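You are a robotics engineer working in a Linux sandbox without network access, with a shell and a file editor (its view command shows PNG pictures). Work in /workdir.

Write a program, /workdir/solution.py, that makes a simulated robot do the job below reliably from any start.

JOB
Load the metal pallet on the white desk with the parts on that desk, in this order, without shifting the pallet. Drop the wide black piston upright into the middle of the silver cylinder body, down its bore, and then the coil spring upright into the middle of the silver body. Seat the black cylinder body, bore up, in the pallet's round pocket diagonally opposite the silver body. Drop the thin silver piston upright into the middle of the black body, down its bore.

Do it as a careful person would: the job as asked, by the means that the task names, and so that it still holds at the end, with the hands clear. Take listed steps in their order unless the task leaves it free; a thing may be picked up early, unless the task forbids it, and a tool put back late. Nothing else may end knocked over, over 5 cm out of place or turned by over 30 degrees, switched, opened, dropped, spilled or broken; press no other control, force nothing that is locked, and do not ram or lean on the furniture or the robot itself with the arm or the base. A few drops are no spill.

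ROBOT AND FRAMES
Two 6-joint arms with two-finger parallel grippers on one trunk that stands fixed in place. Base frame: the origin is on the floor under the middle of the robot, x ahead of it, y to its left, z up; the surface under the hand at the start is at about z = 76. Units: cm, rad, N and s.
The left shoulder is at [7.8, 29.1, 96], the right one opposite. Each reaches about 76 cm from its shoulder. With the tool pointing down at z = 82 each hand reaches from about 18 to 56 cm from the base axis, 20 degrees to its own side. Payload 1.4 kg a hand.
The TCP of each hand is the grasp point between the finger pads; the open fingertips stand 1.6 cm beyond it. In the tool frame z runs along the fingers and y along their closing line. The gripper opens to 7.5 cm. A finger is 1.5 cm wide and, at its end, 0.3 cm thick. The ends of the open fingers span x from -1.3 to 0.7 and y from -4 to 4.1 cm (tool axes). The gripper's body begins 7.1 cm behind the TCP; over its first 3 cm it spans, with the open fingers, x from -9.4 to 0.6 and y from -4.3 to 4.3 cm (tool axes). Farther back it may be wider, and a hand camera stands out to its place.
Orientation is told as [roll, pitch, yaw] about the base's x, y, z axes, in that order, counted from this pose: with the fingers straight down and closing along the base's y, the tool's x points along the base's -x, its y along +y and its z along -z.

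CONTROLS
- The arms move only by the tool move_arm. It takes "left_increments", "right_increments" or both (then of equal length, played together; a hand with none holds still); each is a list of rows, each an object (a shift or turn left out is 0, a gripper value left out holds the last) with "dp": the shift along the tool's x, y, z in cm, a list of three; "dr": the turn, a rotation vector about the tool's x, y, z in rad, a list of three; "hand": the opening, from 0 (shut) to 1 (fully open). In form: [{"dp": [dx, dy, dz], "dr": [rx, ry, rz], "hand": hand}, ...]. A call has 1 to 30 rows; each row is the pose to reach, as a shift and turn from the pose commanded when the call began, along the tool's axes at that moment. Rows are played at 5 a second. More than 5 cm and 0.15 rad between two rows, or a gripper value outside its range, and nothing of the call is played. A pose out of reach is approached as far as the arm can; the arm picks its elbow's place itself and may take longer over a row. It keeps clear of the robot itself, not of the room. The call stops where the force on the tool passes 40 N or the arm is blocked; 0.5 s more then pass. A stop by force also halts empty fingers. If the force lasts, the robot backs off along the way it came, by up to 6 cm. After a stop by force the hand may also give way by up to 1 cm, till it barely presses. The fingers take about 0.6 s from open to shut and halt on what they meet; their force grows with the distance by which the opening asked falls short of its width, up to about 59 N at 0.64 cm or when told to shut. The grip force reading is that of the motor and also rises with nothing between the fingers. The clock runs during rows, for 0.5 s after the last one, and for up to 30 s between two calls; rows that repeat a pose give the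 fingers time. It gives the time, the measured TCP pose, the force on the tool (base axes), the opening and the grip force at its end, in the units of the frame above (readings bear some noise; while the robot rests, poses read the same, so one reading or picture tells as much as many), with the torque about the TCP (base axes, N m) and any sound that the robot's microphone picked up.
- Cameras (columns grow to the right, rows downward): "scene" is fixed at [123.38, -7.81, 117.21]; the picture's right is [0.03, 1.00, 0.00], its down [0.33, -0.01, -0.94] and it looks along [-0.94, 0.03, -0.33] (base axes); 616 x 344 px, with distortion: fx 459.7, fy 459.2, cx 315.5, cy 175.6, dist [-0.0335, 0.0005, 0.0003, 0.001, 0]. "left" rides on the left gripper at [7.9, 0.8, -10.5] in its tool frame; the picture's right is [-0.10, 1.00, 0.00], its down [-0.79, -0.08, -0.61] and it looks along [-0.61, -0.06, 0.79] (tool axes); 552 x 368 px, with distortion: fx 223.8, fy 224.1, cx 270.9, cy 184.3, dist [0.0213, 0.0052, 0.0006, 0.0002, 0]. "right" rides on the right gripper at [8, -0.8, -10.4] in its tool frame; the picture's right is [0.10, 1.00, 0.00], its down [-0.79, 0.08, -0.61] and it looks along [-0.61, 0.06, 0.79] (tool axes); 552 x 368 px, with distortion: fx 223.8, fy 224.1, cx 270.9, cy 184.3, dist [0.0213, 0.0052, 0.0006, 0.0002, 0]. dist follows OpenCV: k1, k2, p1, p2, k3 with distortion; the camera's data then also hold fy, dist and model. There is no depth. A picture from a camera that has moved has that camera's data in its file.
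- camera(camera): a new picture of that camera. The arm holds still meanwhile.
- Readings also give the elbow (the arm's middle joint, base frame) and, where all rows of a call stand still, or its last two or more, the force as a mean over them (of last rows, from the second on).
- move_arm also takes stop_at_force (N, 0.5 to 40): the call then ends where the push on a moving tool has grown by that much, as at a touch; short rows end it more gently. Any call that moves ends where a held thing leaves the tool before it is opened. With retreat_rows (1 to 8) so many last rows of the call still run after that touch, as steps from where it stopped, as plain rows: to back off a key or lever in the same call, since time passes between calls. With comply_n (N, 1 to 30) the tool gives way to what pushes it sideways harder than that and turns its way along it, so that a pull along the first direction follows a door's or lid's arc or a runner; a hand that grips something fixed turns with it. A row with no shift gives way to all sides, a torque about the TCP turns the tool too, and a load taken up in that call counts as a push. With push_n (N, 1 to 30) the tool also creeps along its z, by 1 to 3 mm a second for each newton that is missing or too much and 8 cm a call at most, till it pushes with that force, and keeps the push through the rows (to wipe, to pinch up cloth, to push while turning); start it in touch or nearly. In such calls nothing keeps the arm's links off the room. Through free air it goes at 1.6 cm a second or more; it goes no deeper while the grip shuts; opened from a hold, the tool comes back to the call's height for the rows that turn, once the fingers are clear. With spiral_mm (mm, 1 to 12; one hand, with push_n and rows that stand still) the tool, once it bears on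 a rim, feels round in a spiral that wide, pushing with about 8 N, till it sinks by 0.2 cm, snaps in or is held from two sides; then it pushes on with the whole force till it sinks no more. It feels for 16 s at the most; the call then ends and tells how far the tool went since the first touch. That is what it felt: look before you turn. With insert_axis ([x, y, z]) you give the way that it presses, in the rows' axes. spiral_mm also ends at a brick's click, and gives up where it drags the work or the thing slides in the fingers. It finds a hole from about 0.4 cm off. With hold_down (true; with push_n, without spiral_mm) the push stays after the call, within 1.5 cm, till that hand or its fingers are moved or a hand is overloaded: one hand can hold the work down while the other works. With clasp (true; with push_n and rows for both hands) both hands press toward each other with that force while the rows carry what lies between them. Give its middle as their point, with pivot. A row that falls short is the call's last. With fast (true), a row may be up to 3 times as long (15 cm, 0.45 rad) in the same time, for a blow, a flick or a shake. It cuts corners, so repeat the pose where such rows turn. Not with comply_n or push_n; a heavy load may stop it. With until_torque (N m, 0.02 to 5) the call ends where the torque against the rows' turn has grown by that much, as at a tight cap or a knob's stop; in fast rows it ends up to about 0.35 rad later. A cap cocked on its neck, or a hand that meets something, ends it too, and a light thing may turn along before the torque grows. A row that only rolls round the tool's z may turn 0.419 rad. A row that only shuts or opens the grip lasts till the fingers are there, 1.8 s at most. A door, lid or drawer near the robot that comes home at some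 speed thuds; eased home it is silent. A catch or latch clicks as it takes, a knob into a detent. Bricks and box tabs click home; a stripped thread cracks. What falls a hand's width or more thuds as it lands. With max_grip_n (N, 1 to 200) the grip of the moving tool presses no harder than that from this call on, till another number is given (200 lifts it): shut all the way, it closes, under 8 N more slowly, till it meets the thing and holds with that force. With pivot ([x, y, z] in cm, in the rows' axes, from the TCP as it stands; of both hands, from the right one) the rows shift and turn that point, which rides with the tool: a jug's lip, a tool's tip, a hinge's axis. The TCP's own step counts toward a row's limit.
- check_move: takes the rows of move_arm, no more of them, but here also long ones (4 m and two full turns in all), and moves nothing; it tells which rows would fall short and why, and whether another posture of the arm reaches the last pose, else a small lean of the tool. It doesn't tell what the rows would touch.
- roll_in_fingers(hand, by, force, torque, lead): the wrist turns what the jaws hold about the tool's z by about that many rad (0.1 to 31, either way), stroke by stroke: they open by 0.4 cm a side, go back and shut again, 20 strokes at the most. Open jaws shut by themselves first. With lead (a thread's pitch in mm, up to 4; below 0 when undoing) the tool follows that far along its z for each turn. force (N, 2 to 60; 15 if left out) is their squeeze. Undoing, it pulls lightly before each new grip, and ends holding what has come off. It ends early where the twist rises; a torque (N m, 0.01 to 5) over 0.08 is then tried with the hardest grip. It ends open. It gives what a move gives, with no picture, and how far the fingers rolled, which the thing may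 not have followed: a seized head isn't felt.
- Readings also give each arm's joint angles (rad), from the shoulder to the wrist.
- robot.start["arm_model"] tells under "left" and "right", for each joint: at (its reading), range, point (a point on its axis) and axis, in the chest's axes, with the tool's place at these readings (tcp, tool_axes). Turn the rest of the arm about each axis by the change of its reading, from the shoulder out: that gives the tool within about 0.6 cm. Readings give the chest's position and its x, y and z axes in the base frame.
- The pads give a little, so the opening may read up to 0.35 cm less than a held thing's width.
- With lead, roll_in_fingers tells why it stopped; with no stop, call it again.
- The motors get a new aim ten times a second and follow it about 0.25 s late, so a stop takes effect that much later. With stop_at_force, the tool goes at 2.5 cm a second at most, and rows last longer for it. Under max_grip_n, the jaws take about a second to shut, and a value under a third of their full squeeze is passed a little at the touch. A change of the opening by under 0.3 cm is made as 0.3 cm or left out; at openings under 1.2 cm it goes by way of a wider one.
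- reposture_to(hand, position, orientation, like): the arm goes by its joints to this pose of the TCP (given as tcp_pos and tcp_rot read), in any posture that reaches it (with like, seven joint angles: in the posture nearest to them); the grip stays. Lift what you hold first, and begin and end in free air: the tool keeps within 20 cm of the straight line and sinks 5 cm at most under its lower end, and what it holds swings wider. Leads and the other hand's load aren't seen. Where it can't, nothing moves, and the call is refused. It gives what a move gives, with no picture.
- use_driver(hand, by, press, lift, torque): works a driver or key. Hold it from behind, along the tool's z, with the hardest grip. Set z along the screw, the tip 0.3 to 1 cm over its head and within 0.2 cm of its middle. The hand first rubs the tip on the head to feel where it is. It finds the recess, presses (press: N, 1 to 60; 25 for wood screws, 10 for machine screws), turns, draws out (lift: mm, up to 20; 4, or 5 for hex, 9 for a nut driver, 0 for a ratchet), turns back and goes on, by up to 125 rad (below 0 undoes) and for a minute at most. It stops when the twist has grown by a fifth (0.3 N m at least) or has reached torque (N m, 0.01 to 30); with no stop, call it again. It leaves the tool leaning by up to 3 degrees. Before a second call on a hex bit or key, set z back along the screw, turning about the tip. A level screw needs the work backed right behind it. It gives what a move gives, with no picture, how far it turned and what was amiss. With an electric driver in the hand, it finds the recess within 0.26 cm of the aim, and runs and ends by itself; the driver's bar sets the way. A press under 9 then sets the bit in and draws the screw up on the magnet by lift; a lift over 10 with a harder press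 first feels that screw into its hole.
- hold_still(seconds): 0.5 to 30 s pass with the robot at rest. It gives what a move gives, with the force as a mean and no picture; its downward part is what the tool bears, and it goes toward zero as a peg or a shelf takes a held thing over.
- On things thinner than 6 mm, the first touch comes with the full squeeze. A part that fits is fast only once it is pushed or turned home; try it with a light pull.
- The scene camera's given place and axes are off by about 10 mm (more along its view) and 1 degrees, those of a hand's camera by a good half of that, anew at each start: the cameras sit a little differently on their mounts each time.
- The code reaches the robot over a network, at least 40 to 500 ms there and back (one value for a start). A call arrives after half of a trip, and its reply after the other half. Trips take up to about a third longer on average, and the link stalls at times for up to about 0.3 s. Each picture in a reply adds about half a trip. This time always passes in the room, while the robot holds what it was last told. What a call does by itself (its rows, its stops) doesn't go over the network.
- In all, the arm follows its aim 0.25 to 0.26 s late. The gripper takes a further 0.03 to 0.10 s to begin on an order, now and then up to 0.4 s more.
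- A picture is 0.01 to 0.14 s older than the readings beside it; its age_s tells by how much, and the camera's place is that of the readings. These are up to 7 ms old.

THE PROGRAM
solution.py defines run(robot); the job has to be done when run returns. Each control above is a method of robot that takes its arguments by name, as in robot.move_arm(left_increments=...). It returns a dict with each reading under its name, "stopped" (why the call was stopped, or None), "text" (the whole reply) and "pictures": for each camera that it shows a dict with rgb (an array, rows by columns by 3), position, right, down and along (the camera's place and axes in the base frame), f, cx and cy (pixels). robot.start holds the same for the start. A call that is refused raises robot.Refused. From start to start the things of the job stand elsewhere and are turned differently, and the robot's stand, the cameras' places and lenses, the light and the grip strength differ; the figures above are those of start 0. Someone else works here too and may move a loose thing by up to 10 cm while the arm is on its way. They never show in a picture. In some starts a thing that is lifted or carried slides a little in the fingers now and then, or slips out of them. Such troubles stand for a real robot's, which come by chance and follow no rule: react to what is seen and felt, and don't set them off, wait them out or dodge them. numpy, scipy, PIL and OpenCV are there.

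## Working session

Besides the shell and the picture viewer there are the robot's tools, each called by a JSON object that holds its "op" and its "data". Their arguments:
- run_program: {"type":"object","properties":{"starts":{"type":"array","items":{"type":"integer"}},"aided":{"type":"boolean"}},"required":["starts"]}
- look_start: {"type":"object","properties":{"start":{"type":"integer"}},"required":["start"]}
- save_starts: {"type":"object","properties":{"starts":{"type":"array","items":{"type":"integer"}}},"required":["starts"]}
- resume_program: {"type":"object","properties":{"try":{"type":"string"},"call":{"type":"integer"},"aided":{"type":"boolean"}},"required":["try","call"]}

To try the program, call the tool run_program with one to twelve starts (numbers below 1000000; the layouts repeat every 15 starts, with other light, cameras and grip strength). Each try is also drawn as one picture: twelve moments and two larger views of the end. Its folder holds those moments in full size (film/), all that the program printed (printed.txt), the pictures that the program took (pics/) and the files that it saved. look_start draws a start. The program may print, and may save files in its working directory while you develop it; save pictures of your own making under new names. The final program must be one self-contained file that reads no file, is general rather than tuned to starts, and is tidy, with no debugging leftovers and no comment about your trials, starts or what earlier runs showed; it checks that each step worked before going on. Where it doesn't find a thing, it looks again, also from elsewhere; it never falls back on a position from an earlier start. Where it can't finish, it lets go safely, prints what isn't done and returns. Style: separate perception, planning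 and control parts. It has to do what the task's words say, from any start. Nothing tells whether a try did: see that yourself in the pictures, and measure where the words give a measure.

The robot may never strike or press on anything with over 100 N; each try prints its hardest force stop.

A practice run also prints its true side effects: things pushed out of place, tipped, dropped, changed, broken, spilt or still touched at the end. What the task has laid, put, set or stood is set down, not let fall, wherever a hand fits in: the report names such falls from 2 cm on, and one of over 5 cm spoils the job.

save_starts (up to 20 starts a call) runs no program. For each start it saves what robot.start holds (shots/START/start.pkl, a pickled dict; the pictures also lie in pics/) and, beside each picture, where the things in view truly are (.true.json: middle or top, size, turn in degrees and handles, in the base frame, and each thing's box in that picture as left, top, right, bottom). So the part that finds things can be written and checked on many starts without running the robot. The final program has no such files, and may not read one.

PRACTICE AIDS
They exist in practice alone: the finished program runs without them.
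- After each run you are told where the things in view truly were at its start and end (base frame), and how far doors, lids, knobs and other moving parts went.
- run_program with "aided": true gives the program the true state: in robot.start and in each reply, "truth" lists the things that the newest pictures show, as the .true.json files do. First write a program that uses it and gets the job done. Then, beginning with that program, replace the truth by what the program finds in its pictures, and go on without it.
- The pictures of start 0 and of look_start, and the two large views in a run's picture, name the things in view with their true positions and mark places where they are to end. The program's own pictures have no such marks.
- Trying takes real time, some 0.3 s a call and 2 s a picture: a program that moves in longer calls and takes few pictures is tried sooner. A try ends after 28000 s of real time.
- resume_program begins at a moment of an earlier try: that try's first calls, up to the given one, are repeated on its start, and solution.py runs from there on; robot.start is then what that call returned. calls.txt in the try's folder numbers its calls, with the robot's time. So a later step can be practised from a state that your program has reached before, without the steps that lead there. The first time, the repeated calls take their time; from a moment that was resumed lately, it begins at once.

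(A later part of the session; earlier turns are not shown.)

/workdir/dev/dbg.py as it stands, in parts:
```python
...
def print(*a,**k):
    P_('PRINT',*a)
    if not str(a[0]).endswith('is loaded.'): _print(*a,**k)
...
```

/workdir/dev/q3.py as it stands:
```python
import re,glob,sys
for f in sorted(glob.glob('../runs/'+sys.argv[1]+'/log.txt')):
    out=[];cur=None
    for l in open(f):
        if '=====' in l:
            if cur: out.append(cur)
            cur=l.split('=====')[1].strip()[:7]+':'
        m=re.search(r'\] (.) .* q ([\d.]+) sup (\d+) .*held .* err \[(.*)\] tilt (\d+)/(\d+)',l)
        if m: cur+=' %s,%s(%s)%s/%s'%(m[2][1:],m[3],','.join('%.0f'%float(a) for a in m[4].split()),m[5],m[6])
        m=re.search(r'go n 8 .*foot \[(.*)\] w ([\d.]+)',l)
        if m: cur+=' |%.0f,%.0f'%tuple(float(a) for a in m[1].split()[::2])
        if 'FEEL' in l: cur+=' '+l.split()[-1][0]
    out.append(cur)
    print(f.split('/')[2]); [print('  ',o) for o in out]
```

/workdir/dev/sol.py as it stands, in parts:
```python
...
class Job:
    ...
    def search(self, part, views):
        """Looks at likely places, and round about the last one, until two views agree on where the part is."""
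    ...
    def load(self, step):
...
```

```bash
cd /workdir/dev; cat > sm.py <<'E'
import re,glob,sys,pickle,numpy as np
for d in sorted(glob.glob('../runs/'+sys.argv[1]),key=lambda d:(d.split('_')[0],int(d.split('start')[1]))):
    L=open(d+'/log.txt').read(); D=pickle.load(open(d+'/rec.pkl','rb')); T={}
    for n,k,r in D['rec']:
        for t in r.get('truth',[]):
            if t.get('centre',[0])[0]<95: T[t['name']]=t
    z=' '.join('%.1f'%T[n]['centre'][2] for n in ('wide piston','coil spring','narrow-bore cylinder body','thin piston') if n in T)
    ev=[re.sub(r'\s+',' ',l)[:110] for l in L.splitlines() if re.search(r'TRUTH|STOP|SOUND|FEEL False|stem False|seated False|Traceback|PRINT (?!The .* is loaded)',l) or ('SEEK' in l and not l.startswith('[1]'))]
    g=re.findall(r'glow [\d.]+ ([\d.]+)',L)
    print(d[8:],z,'glow',g[1:2],'; '.join(ev))
E
python sm.py '017*'; python q3.py '017*' | grep -E "start|[(,]-?[3-9][,)]| \.[0-3][0-9],[1-9]" | cut -c1-170
```

```text
017_start3 80.8 80.9 80.6 80.8 glow ['1.18'] 
017_start12 80.8 80.9 80.6 80.8 glow ['1.27'] [51] stem False; [157] TRUTH narrow-bore cylinder body [64.0, 10.5, 80.6] -> [63.8, 10.5, 81.0] tilt 13
017_start16 80.8 80.9 80.6 80.8 glow ['1.33'] [54] TRUTH coil spring [60.1, -7.6, 76.7] -> [60.2, 1.5, 76.7] tilt 0; [55] PRINT Trying again: the coil spring isn't where it was.
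017_start17 80.8 80.9 80.6 80.8 glow ['1.60'] [131] TRUTH narrow-bore cylinder body [65.2, 2.4, 80.6] -> [64.9, 2.6, 81.0] tilt 12
017_start19 80.8 80.9 80.6 80.8 glow ['1.27'] [135] TRUTH narrow-bore cylinder body [65.8, 7.5, 80.6] -> [65.6, 7.6, 81.0] tilt 12
017_start20 80.8 80.9 80.6 80.8 glow ['4.35'] 
017_start21 80.8 80.9 80.6 80.8 glow ['1.17'] [128] FEEL False; [142] FEEL False; [152] TRUTH narrow-bore cylinder body [71.1, -10.6, 80.6] -> [70.9, -10.6, 80.9] tilt 11; [154] TRUTH narrow-bore cylinder body [70.9, -10.6, 80.9] -> [71.1, -10.6, 80.6] tilt 0
017_start22 80.8 80.9 80.6 80.8 glow ['2.64'] 
017_start23 80.8 80.9 80.6 80.8 glow ['4.62'] [22] SEEK pallet scene [52.05 -9.94]; [54] SEEK pallet scene [51.91 -9.93]; [84] SEEK pallet scene [51.95 -9.92]
017_start24 80.8 80.9 80.6 80.8 glow ['1.62'] [25] TRUTH wide piston [47.0, -9.5, 77.0] -> [42.5, -14.3, 77.0] tilt 0; [26] PRINT Trying again: the wide black piston isn't where it was.
017_start12
017_start16
017_start17
   wide bl: .96,40(1,0,-1)0/1 .87,40(1,0,-0)0/1 .95,43(3,1,-1)6/6 .96,24(3,1,-1)6/6 |-5,-1 |-4,-1 |-2,-2 |1,-2 |0,-8 T
   coil sp: .68,25(2,-0,0)0/1 .24,21(1,-0,-0)0/1 .58,31(2,-0,-0)1/2 .85,20(1,0,0)2/2 |-2,-2 |-2,-4 T
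017_start19
   wide bl: .95,42(0,1,-0)0/1 .95,42(0,1,1)0/1 .84,41(2,-0,-1)7/5 .92,19(3,0,-0)7/6 |-5,-1 |-4,-1 |-2,-2 |-1,-2 |-1,-8 T
017_start20
017_start21
   black c: .80,42(1,1,-0)0/0 .65,42(0,1,1)0/0 .72,41(2,1,1)4/0 .30,41(2,1,0)5/1 |-4,1 |-2,1 |-0,-0 |2,-2 |3,-3 T
017_start22
017_start23
017_start24
017_start3
```

```bash
cd /workdir; ls; wc -l src/*.py solution.py; ls runs | tail -15; cat dev/build.py
```

```text
dev
pics
runs
shots
solution.py
src
start0
view
   173 src/a_geometry.py
   122 src/b_shapes.py
   232 src/c_perception.py
   229 src/d_estimation.py
   167 src/e_planning.py
   154 src/f_control.py
   178 src/g_watching.py
   274 src/h_job.py
  1633 solution.py
  3162 total
016_start1
016_start2
016_start3
016_start4
016_start5
017_start12
017_start16
017_start17
017_start19
017_start20
017_start21
017_start22
017_start23
017_start24
017_start3
import glob,sys
src=''.join(open(f).read() for f in sorted(glob.glob('/workdir/src/[a-z]_*.py'))).rstrip()+'\n'
open('/workdir/dev/sol.py','w').write(src)
if len(sys.argv)>1:
    extra='' if sys.argv[1]=='final' else '\n\n'+open('/workdir/dev/dbg.py').read()+open('/workdir/dev/'+sys.argv[1]).read()
    open('/workdir/solution.py','w').write(src+extra)
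```

```bash
cd /workdir; cat src/a_geometry.py src/b_shapes.py
```

```text
"""Loads the pallet: wide piston and spring into the silver body, black body into its pocket, thin piston into that.

Lengths are in cm and angles in rad. A pose is a 4 x 4 matrix; a twist is [shift, rotation vector] in a pose's own axes.

    geometry     poses, convex solids and the shapes of the things
    perception   finds and measures shapes in pictures
    estimation   one Kalman filter over the arms' errors, the cameras' mounts and the things' poses
    planning     reach, clearance and the choice of arm and grip
    control      moves the soft arms by their readings and by sight
    job          the four steps, each checked before the next
"""
from contextlib import suppress
from dataclasses import dataclass, field
from itertools import islice

import cv2
import numpy as np
from scipy.spatial import ConvexHull

# ======================================================================================================================
# Geometry
# ======================================================================================================================

X, Y, Z = np.eye(3)
DESK_Z = 76.0


def rotation(vector):
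    return cv2.Rodrigues(np.asarray(vector, float))[0]


def pose(position=(0, 0, 0), axes=np.eye(3)):
    result = np.eye(4)
    result[:3, :3], result[:3, 3] = axes, position
    return result


def moved(twist):
    return pose(twist[:3], rotation(twist[3:]))


def inverse(a):
    return pose(-a[:3, :3].T @ a[:3, 3], a[:3, :3].T)


def turn_of(axes):
    """The rotation vector of a rotation matrix."""
    sine = np.array([axes[2, 1] - axes[1, 2], axes[0, 2] - axes[2, 0], axes[1, 0] - axes[0, 1]]) / 2
    size, cosine = np.linalg.norm(sine), (np.trace(axes) - 1) / 2
    if cosine < -0.99:
        return cv2.Rodrigues(np.ascontiguousarray(axes))[0].ravel()
    return sine * (np.arctan2(size, cosine) / size if size > 1e-12 else 1.0)


def twist_between(a, b):
    step = inverse(a) @ b
    return np.r_[step[:3, 3], turn_of(step[:3, :3])]


def sigmas(shift, turn):
    return np.r_[np.broadcast_to(shift, 3), np.broadcast_to(turn, 3)]


def carry(a, points):
    return np.asarray(points) @ a[:3, :3].T + a[:3, 3]


def shifted(a, shift):
    return pose(shift) @ a


def unit(vectors):
    return vectors / np.maximum(np.linalg.norm(vectors, axis=-1, keepdims=True), 1e-12)


def orthonormal(axes):
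    u, _, vt = np.linalg.svd(axes)
    return u @ vt


def circle(radius, centre=(0, 0), count=36):
    angles = np.arange(count) * 2 * np.pi / count
    return np.c_[np.cos(angles), np.sin(angles)] * radius + centre


def octagon(a, b, chamfer):
    half = np.array([[a, chamfer - b], [a, b - chamfer], [a - chamfer, b], [chamfer - a, b]])
    return np.vstack([half, -half])


def at_height(outline, z):
    return np.c_[outline, np.full(len(outline), z)]


class Solid:
    """The convex hull of some corners."""

    def __init__(self, corners):
        self.corners = np.asarray(corners, float)
        self.planes = np.unique(ConvexHull(self.corners).equations.round(6), axis=0)

    def distance(self, points):
        """A lower bound of each point's distance; negative inside."""
        return (points @ self.planes[:, :3].T + self.planes[:, 3]).max(axis=-1)

    def entry(self, eye, points, margin):
        """Where each ray (0 at the eye, 1 at its point) enters the solid, grown by the margin; inf where it misses."""
        depth = margin - self.planes[:, :3] @ eye - self.planes[:, 3]
        rate = (points - eye) @ self.planes[:, :3].T
        rate[np.abs(rate) < 1e-9] = 1e-9
        crossing = depth / rate
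        enters = np.where(rate < 0, crossing, 0).max(axis=1)
        leaves = np.where(rate > 0, crossing, np.inf).min(axis=1)
        return np.where(enters < leaves, enters, np.inf)


class Shape:
    """Solids, and sample points on their edges with the contrast that each is expected to show.

    An edge lies between two faces and has three signed weights: as an outline against the background, as an outline
    against the thing itself (for both, positive means darker inside), and as a crease (positive: first face brighter).
    On a shiny thing the opposite contrast counts too, by the share given as its shine.
    """

    def __init__(self, spacing, shine=0.0):
        self.spacing, self.shine = spacing, shine
        self.solids = []
        self.edges = np.zeros((0, 15))

    def add_edge(self, start, end, face_a, face_b, weights):
        if any(weights):
            count = max(1, round(np.linalg.norm(end - start) / self.spacing))
            points = start + (np.arange(count)[:, None] + 0.5) / count * (end - start)
            rest = np.tile(np.r_[unit(end - start), face_a, face_b, weights], (count, 1))
            self.edges = np.vstack([self.edges, np.hstack([points, rest])])

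    def add_rim(self, outline, z, cap, weights, slope=None):
        corners = at_height(outline, z)
        for start, end in zip(corners, np.roll(corners, -1, axis=0)):
            outward = unit(np.cross(end - start, Z))
            self.add_edge(start, end, cap, outward if slope is None else cap + slope * outward, weights)

    def add_mark(self, outline, z, weight):
        """A patch on a top face; a positive weight means brighter inside."""
        self.add_rim(outline, z, Z, (0, 0, weight), slope=0.01)

    def add_prism(self, outline, low, high, top=(0, 0, 0), bottom=(0, 0, 0), sides=(0, 0, 0)):
        self.solids.append(Solid(np.vstack([at_height(outline, low), at_height(outline, high)])))
        self.add_rim(outline, high, Z, top)
        self.add_rim(outline, low, -Z, bottom)
        corners = at_height(outline, low)
        outward = unit(np.cross(np.roll(corners, -1, axis=0) - corners, Z))
        for corner, before, after in zip(corners, np.roll(outward, 1, axis=0), outward):
            self.add_edge(corner, corner + (high - low) * Z, before, after, sides)

    def seen_from(self, eye):
        """The visible edge points, their tangents, the directions to their brighter sides and their weights."""
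        points, tangents, face_a, face_b, weights = np.split(self.edges, 5, axis=1)
        sight = unit(eye - points)
        facing_a, facing_b = (face_a * sight).sum(axis=1), (face_b * sight).sum(axis=1)
        outline, crease = (facing_a > 0) != (facing_b > 0), np.minimum(facing_a, facing_b) > 0.08
        keep = outline | (crease & (weights[:, 2] != 0))
        points, tangents, face_a, face_b, weights, outline = (
            a[keep] for a in (points, tangents, face_a, face_b, weights, outline))
        entry = np.full(len(points), np.inf)
        for solid in self.solids:
            entry = np.minimum(entry, solid.entry(eye, points, -0.02))
        weight = np.where(outline, np.where(np.isinf(entry), weights[:, 0], weights[:, 1]), weights[:, 2])
        brighter = unit(np.where(outline[:, None], face_a + face_b, face_a - face_b)) * np.sign(weight)[:, None]
        keep = (entry > 1) & (weight != 0)
        return points[keep], tangents[keep], brighter[keep], np.abs(weight[keep])


# The pallet's frame lies on the desk under its middle; a part's frame lies in the middle of its foot.
POCKETS = np.array([[-3.3, 5.75], [3.3, -5.75], [3.3, 5.75], [-3.3, -5.75]])
SILVER_POCKET, BLACK_POCKET = POCKETS[:2]
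PLATE_TOP, POCKET_FLOOR, SILVER_TOP = 4.06, 3.4, 5.9
DARK = (1, 0, 0)


def pallet_shape():
    shape = Shape(spacing=0.5)
    shape.add_prism(octagon(5.46, 8.25, 0.91), 2.75, PLATE_TOP, top=(0.2, -0.4, 0.6), bottom=(0, -1, 0))
    shape.add_prism(octagon(6.06, 8.76, 1.0), 1.05, 2.24, top=DARK, bottom=(0.4, 0, 0), sides=DARK)
    for centre in POCKETS[1:]:
        shape.add_mark(circle(2.05, centre), PLATE_TOP, -0.7)
    shape.add_mark(np.array([[5.15, -2.78], [5.15, 2.78], [3.82, 2.78], [3.82, -2.78]]), PLATE_TOP, 0.4)
    shape.add_mark(circle(0.22, count=8), PLATE_TOP, -0.7)
    shape.add_prism(circle(2.0, SILVER_POCKET), PLATE_TOP, SILVER_TOP, top=(0, 0, 0.6), sides=(0.4, 0.4, 0))
    for radius, weight in ((1.7, -0.5), (1.25, 1), (1.05, -1)):
        shape.add_mark(circle(radius, SILVER_POCKET, 24), SILVER_TOP, weight)
    return shape


def black_piston_shape():
    shape = Shape(spacing=0.15)
    shape.add_prism(circle(0.99), 0, 0.4, top=DARK, bottom=DARK, sides=DARK)
    shape.add_prism(circle(0.395, count=20), 0.4, 2.04, top=DARK, sides=DARK)
    return shape


def silver_piston_shape():
    shape = Shape(spacing=0.15, shine=0.7)
    shape.add_prism(circle(0.8), 0, 0.4, top=(0.6, 0, 0.4), bottom=DARK, sides=(0.6, 0, 0))
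    shape.add_prism(circle(0.39, count=20), 0.4, 2.04, top=(0.6, 0, 0.4), sides=(1, 0.4, 0))
    return shape


def spring_shape():
    shape = Shape(spacing=0.15)
    shape.add_prism(circle(0.75), 0, 1.4, top=DARK, bottom=DARK, sides=(0.7, 0, 0))
    return shape


def black_body_shape():
    shape = Shape(spacing=0.25)
    shape.add_prism(circle(2.0, count=48), 0, 2.2, top=(1, 0, 0.3), bottom=DARK, sides=DARK)
    for radius, weight in ((1.7, -0.3), (1.25, 0.7), (0.85, -0.7)):
        shape.add_mark(circle(radius, count=24), 2.2, weight)
    return shape


def stem_top_shape():
    shape = Shape(spacing=0.1)
    shape.add_mark(circle(0.36, count=20), 2.05, 1)
    return shape


# A finger in the tool's axes, with y counted outward from its pad: the outline that the hand's camera sees.
FINGER_OUTLINE = np.array([[-4.92, 0, -4.0], [-0.52, 0, 1.6], [0.67, 0, 1.6], [0.67, 0.26, 1.6], [0.67, 0.74, -1.07],
                           [0.67, 1.76, -3.5]])
FINGER_ROOT = np.array([[0.67, 0, -7.1], [0.67, 2.6, -7.1], [0.67, 2.2, -4.5], [-7.2, 0, -7.1], [-7.2, 2.0, -7.1]])


def box(low, high):
    return Solid([[x, y, z] for x in (low[0], high[0]) for y in (low[1], high[1]) for z in (low[2], high[2])])


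def gripper_shape(width):
    shape = Shape(spacing=0.15)
    eye = np.array([8.0, 0, -10.5])
    for sign in (1, -1):
        outline, root = ((a + width / 2 * Y) * [1, sign, 1] for a in (FINGER_OUTLINE, FINGER_ROOT))
        for start, end in zip(outline, outline[1:]):
            facing = unit(eye - start)
            outward = sign * unit(np.cross(facing, end - start))
            shape.add_edge(start, end, facing, facing + 0.01 * outward, (0, 0, -1))
        shape.solids.append(Solid(np.vstack([outline, root])))
    shape.solids.append(box((-9.4, -5, -12), (1.0, 5, -4.3)))
    return shape


@dataclass(eq=False)
class Thing:
    name: str
    shape: Shape
    radius: float
    height: float
    clarity: float              # the least quality of a fit that counts as seeing it where it is expected
    likeness: float             # the same where it isn't
    tone: tuple = ()            # the range of its brightness over the desk's
    grip_width: float = 0.0     # its thickness between the pads
    grip_height: float = 0.0    # of the fingertips over its foot
    squeeze: float = 0.0


PALLET = Thing("pallet", pallet_shape(), 10.2, SILVER_TOP, 0.45, 0.55)
WIDE_PISTON = Thing("wide black piston", black_piston_shape(), 1.0, 2.1, 0.55, 0.68, (0, 0.45), 0.8, 1.2, 20)
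SPRING = Thing("coil spring", spring_shape(), 0.75, 1.4, 0.45, 0.68, (0.35, 0.82), 1.5, 0.75, 12)
BLACK_BODY = Thing("black cylinder body", black_body_shape(), 2.0, 2.2, 0.5, 0.55, (0, 0.45), 4.0, 1.05, 25)
THIN_PISTON = Thing("thin silver piston", silver_piston_shape(), 0.8, 2.1, 0.45, 0.48, (0.48, 1.0), 0.8, 1.2, 20)
PARTS_BY_PLAINNESS = (BLACK_BODY, WIDE_PISTON, SPRING, THIN_PISTON)
PLATE, STEM_TOP = PALLET.shape.solids[0], stem_top_shape()


@dataclass
class Step:
    """A part and the round hole that it goes into. The hole's place and heights are told in its host's frame."""
    part: Thing
    host: Thing
    centre: np.ndarray
    rim: float
    floor: float
    tilt: float     # by which the part's far edge is lowered as it enters
    short: float    # how far short of the hole it's set on the rim
    press: float    # N
    depth: float    # by how much it has to sink to count as in


STEPS = (Step(WIDE_PISTON, PALLET, SILVER_POCKET, SILVER_TOP, 3.75, 0.1, 0.45, 1.2, 0.35),
         Step(SPRING, PALLET, SILVER_POCKET, SILVER_TOP, 4.15, 0.03, 0.1, 0.6, 0.2),
         Step(BLACK_BODY, PALLET, BLACK_POCKET, PLATE_TOP, POCKET_FLOOR, 0.05, 0.45, 1.2, 0.35),
         Step(THIN_PISTON, BLACK_BODY, np.zeros(2), 2.2, 0.3, 0.1, 0.45, 1.2, 0.35))
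```

```bash
cd /workdir; cat src/h_job.py
```

```text
# ======================================================================================================================
# The job
# ======================================================================================================================

ATTEMPTS = 6
LANDINGS = ((0, 0), (0.3, 0), (0.3, 0.3), (0.3, -0.3), (0.6, 0))    # how much farther short of a hole, how far aside


class Job:
    def __init__(self, robot):
        self.robot, self.world = robot, World(robot.start)
        self.watcher = Watcher(robot, self.world)
        self.hands = {side: Hand(robot, self.world, side) for side in self.world.arms}
        self.hand = None             # the one that has the desk
        self.glow_before = np.inf    # of the silver body's bore, before the spring is in

    def use(self, side):
        """Gives the desk to one arm and parks the other."""
        if self.hand is not self.hands[side]:
            self.hands["left" if side == "right" else "right"].park()
            self.hand = self.hands[side]
        return self.hand

    # ---- Finding things

    def view_of(self, point, swing=0.0, elevation=1.0, distance=20.0, sides=None, mount=False):
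        """A view of the point from a hand, by choice the one in use; from the scene camera if no hand gets there."""
        for side in sides or sorted(self.hands, key=lambda side: self.hands[side] is not self.hand):
            joints = viewpoint(self.world, side, point, swing, elevation, distance)
            if joints is not None:
                self.use(side).travel(joints, SAFE_HEIGHT, FULL_OPENING)
                return self.watcher.snap(side, mount)
        return self.watcher.snap("scene")

    def survey(self):
        """Finds the pallet, learns both arms' errors by looking at it from several sides, and finds the parts."""
        views = [self.watcher.snap("scene")]
        for point in lookouts(DESK_MIDDLE):
            if PALLET not in self.watcher.known:
                self.view_of(point, distance=35, mount=True)
        if PALLET not in self.watcher.known:
            raise Trouble("the pallet wasn't found")
        for side in self.hands:
            for swing, elevation, distance in ((0, 0.95, 32), (0.5, 0.9, 26), (-0.5, 0.9, 26), (0, 0.6, 22)):
                middle = carry(self.world.pose(PALLET), PLATE_TOP * Z)
                views.append(self.view_of(middle, swing, elevation, distance, [side], mount=True))
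        views = [view for view in views if view.pallet is not None]
        for part in PARTS_BY_PLAINNESS:
            self.search(part, views)

    def last_place(self, part):
        return self.world.pose(part if part in self.world.frames else PALLET)[:3, 3]

    def search(self, part, views):
        """Looks at likely places, and round about the last one, until two views agree on where the part is."""
        visited, round_about = [], lookouts(self.last_place(part))
        while round_about:
            places = self.watcher.likely_places(views, part)
            if places and places[0][0] >= 2:
                return self.watcher.stand(part, np.r_[places[0][1][:2, 3], DESK_Z])
            fresh = [place[:3, 3] for _, place in places[:1]
                     if all(np.linalg.norm(place[:3, 3] - old) > 2 for old in visited)]
            visited.append(fresh[0] if fresh and len(visited) < 12 else round_about.pop(0))
            views.append(self.view_of(visited[-1], swing=0.3 * (-1) ** len(visited), distance=24))

    def review(self, part):
        """Checks from above the part and from the scene camera that the loose parts are where they were."""
        loose, views, seen = self.watcher.loose_parts(), [], set()
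        for take in (lambda: self.view_of(self.last_place(part)), lambda: self.watcher.snap("scene")):
            views.append(take())
            seen |= {thing for thing in loose if self.watcher.track(views[-1], thing, NUDGED).quality >= thing.clarity}
        lost = [thing for thing in PARTS_BY_PLAINNESS if (thing is part or thing in loose) and thing not in seen]
        for thing in lost:
            self.watcher.forget(thing)
        for thing in lost:
            self.search(thing, views)
        return part in self.watcher.known

    # ---- Handling a part

    def mouth(self, step):
        return carry(self.world.pose(step.host), [*step.centre, step.rim])

    def holds(self, part):
        return abs(self.hand.arm.width - part.grip_width + 0.1) < 0.25

    def check_hold(self, part):
        if not self.holds(part):
            raise Trouble(f"the {part.name} isn't between the fingers")

    def grasp(self, part):
        self.hand.set_width(0, max_grip_n=part.squeeze)
        self.check_hold(part)
        self.world.hand_over(part, self.hand.side, sigmas([0.03, 0.1, 0.02], [0.03, 0.015, 1e-4]))

    def pick(self, part, plan):
        hand = self.hand

        def grip(height):
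            return shifted(grip_pose(part, self.world.pose(part)[:3, 3], plan.pick_heading, plan.pitch), height * Z)

        def confirm():
            view = self.watcher.snap(hand.side)
            for thing in self.watcher.loose_parts():
                near = np.linalg.norm(self.world.pose(thing)[:3, 3] - plan.origin) < 8
                if near and self.watcher.track(view, thing, NUDGED).is_missing(0.25, 15 if thing is part else 40):
                    raise Trouble(f"the {thing.name} isn't where it was")

        hover = comfortable(hand.arm, grip(6))
        if hover is None:
            raise Trouble(f"the {part.name} is out of reach")
        hand.travel(hover, SAFE_HEIGHT, opening_for(part))
        confirm()
        hand.go(grip(2.5))
        confirm()
        hand.settle(grip(2.5), [0.25, 0.2, 0.5])
        hand.nudge(grip(0)[:3, 3] - hand.tool()[:3, 3], twist_between(hand.tool(), grip(0))[4])
        self.watcher.look(hand.side, part, NUDGED)
        hand.settle(grip(0), [0.15, 0.1, 0.15])
        self.grasp(part)
        self.watcher.look(hand.side, part)
        hand.rise(1.5)
        self.check_hold(part)
        self.watcher.look(hand.side, part)

    def carry_to(self, part, place, heading, tilt=0.0):
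        """Takes the held part over everything on the desk to above the place."""
        hand, height = self.hand, max(CARRY_HEIGHT, place[2] + 2)
        above = entry_pose(self.world.pose(part, hand.side), np.r_[place[:2], height], heading, tilt)
        hand.go(shifted(hand.tool(), (CARRY_HEIGHT - self.world.pose(part)[2, 3]) * Z), above)
        self.check_hold(part)

    def insert(self, step, plan):
        """Sets the held part on the rim a little short of its hole and feels it in."""
        hand, part, ahead = self.hand, step.part, level(plan.place_heading)
        first_hold = self.world.pose(part, hand.side)

        def entry(offset):
            return entry_pose(self.world.pose(part, hand.side), self.mouth(step) + offset, plan.place_heading, plan.tilt)

        def foot():
            """From the hole's mouth. A slide in the fingers isn't allowed to pass for depth."""
            height = max(self.world.pose(part)[2, 3], (hand.tool() @ first_hold)[2, 3])
            return np.r_[self.world.pose(part)[:2, 3], height] - self.mouth(step)

        self.carry_to(part, self.mouth(step) - step.short * ahead, plan.place_heading, plan.tilt)
        self.watcher.look(hand.side, part, SLID)
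        for farther, aside in LANDINGS:
            landing = aside * np.cross(Z, ahead) - (step.short + farther) * ahead
            hand.go(entry(landing + 0.7 * Z), step=0.6)
            self.check_hold(part)
            self.watcher.look(hand.side, part, SLID)
            hand.settle(entry(landing + 0.7 * Z), [0.3, 0.12, 0.45], tries=2)
            if self.feel_in(step, foot, landing, ahead, 0.45 + farther):
                return
            hand.nudge((self.mouth(step)[2] + 0.8 - self.world.pose(part)[2, 3]) * Z, learn=False)
        raise Trouble(f"the {part.name} doesn't go in")

    def finger_gap(self, step):
        return fingertip_height(self.hand.tool()) - self.mouth(step)[2]

    def feel_in(self, step, foot, landing, ahead, overshoot):
        """Rubs the part over the rim until it sinks; then brings the fingertips clear of the rim. Tells if it's in."""
        rim = None
        for _ in islice(self.hand.rub(landing - foot(), ahead, step.press), 14):
            self.check_hold(step.part)
            rim = max(foot()[2], -0.15) if rim is None else rim
            if rim - foot()[2] > step.depth or foot() @ ahead > overshoot:
                break
        sunk = rim - foot()[2] > step.depth
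        self.hand.relax()
        for _ in range(3):
            if sunk and self.finger_gap(step) < 0.15:
                self.hand.nudge((0.3 - self.finger_gap(step)) * Z, learn=False)
        return sunk and rim - foot()[2] > step.depth - 0.2

    def release(self, step):
        """Lets the part drop, and feels over the bore for it. If it still stands there, takes it again."""
        hand, part, opening = self.hand, step.part, step.part.grip_width + 0.8
        perch = np.r_[self.world.pose(part)[:2, 3], self.mouth(step)[2]]
        if hand.set_width(opening) < opening - 0.2:    # the fingers bear on the bore, and would lift the body by it
            hand.set_width(hand.arm.width - 0.3)
        self.watcher.seat(step)
        if part is not BLACK_BODY:
            hand.rise(max(0.0, 0.6 - self.finger_gap(step)))
            perched = hand.set_width(0, max_grip_n=part.squeeze) > 0.25
            hand.set_width(opening)
            if perched:
                self.watcher.stand(part, perch)
                hand.settle(shifted(hand.tool(), (part.grip_height - self.finger_gap(step)) * Z), [0.2, 0.2, 0.15])
                return self.grasp(part)
        hand.rise(3.5)

    def let_go(self, part, plan):
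        """Frees the hand after trouble. A part that it still holds is put back where it was taken."""
        hand = self.hand
        if self.world.is_held(part):
            if self.holds(part):
                with suppress(Trouble):
                    self.carry_to(part, plan.origin, plan.pick_heading)
                    down = entry_pose(self.world.pose(part, hand.side), plan.origin, plan.pick_heading, 0.0)
                    hand.go(shifted(down, 0.8 * Z))
                    hand.settle(down, [0.5, 0.5, 0.1])
            self.watcher.stand(part, np.r_[self.world.pose(part)[:2, 3], DESK_Z])
        with suppress(Trouble):
            hand.set_width(max(hand.arm.width, opening_for(part)))
            hand.rise(4)

    # ---- The steps

    def is_loaded(self, step):
        """Looks into the step's hole."""
        view = self.view_of(self.mouth(step), elevation=1.05, distance=17)
        if step.part is BLACK_BODY:
            return self.watcher.shows_seated(view, step)
        if step.part is SPRING:
            return self.watcher.bore_glow(view, step) > 1.1 * self.glow_before
        self.glow_before = self.watcher.bore_glow(view, step)
        return self.watcher.shows_stem(view, step)

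    def transfer(self, step):
        """One attempt at taking the part to its hole. Tells whether the part was lifted."""
        part, lifted = step.part, False
        others = [thing for thing in self.watcher.known if thing is not part]
        plan = plan_transfer(self.world, part, self.mouth(step), step.tilt, others)
        if plan is None:
            raise Trouble(f"no hand can take the {part.name} to its place")
        self.use(plan.side)
        try:
            self.pick(part, plan)
            for _ in range(3):
                self.insert(step, plan)
                self.release(step)
                if not self.world.is_held(part):
                    return True
            raise Trouble(f"the {part.name} stays on the rim")
        except Trouble as trouble:
            print(f"Trying again: {trouble}.")
            lifted = self.world.is_held(part) or self.world.parent(part) is step.host
            self.let_go(part, plan)
        return lifted

    def load(self, step):
        felt_in = False
        for _ in range(ATTEMPTS):
            try:
                if not self.review(step.part):
                    if felt_in and step.part is not BLACK_BODY:    # it went down the bore and lies nowhere else
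                        return self.watcher.seat(step)
                    raise Trouble(f"the {step.part.name} wasn't found")
                lifted = self.transfer(step)
                felt_in = self.world.parent(step.part) is step.host
                if lifted and self.is_loaded(step):
                    return self.watcher.seat(step)
            except Trouble as trouble:
                print(f"Trying again: {trouble}.")
        raise Trouble(f"the {step.part.name} couldn't be loaded")

    def run(self):
        remaining = list(STEPS)
        try:
            self.survey()
            while remaining:
                self.load(remaining[0])
                print(f"The {remaining.pop(0).part.name} is loaded.")
        except Trouble as trouble:
            print(f"Stopping: {trouble}. Not loaded: {', '.join(step.part.name for step in remaining)}.")
        if self.hand:
            with suppress(Trouble):
                self.hand.park()


def run(robot):
    Job(robot).run()
```

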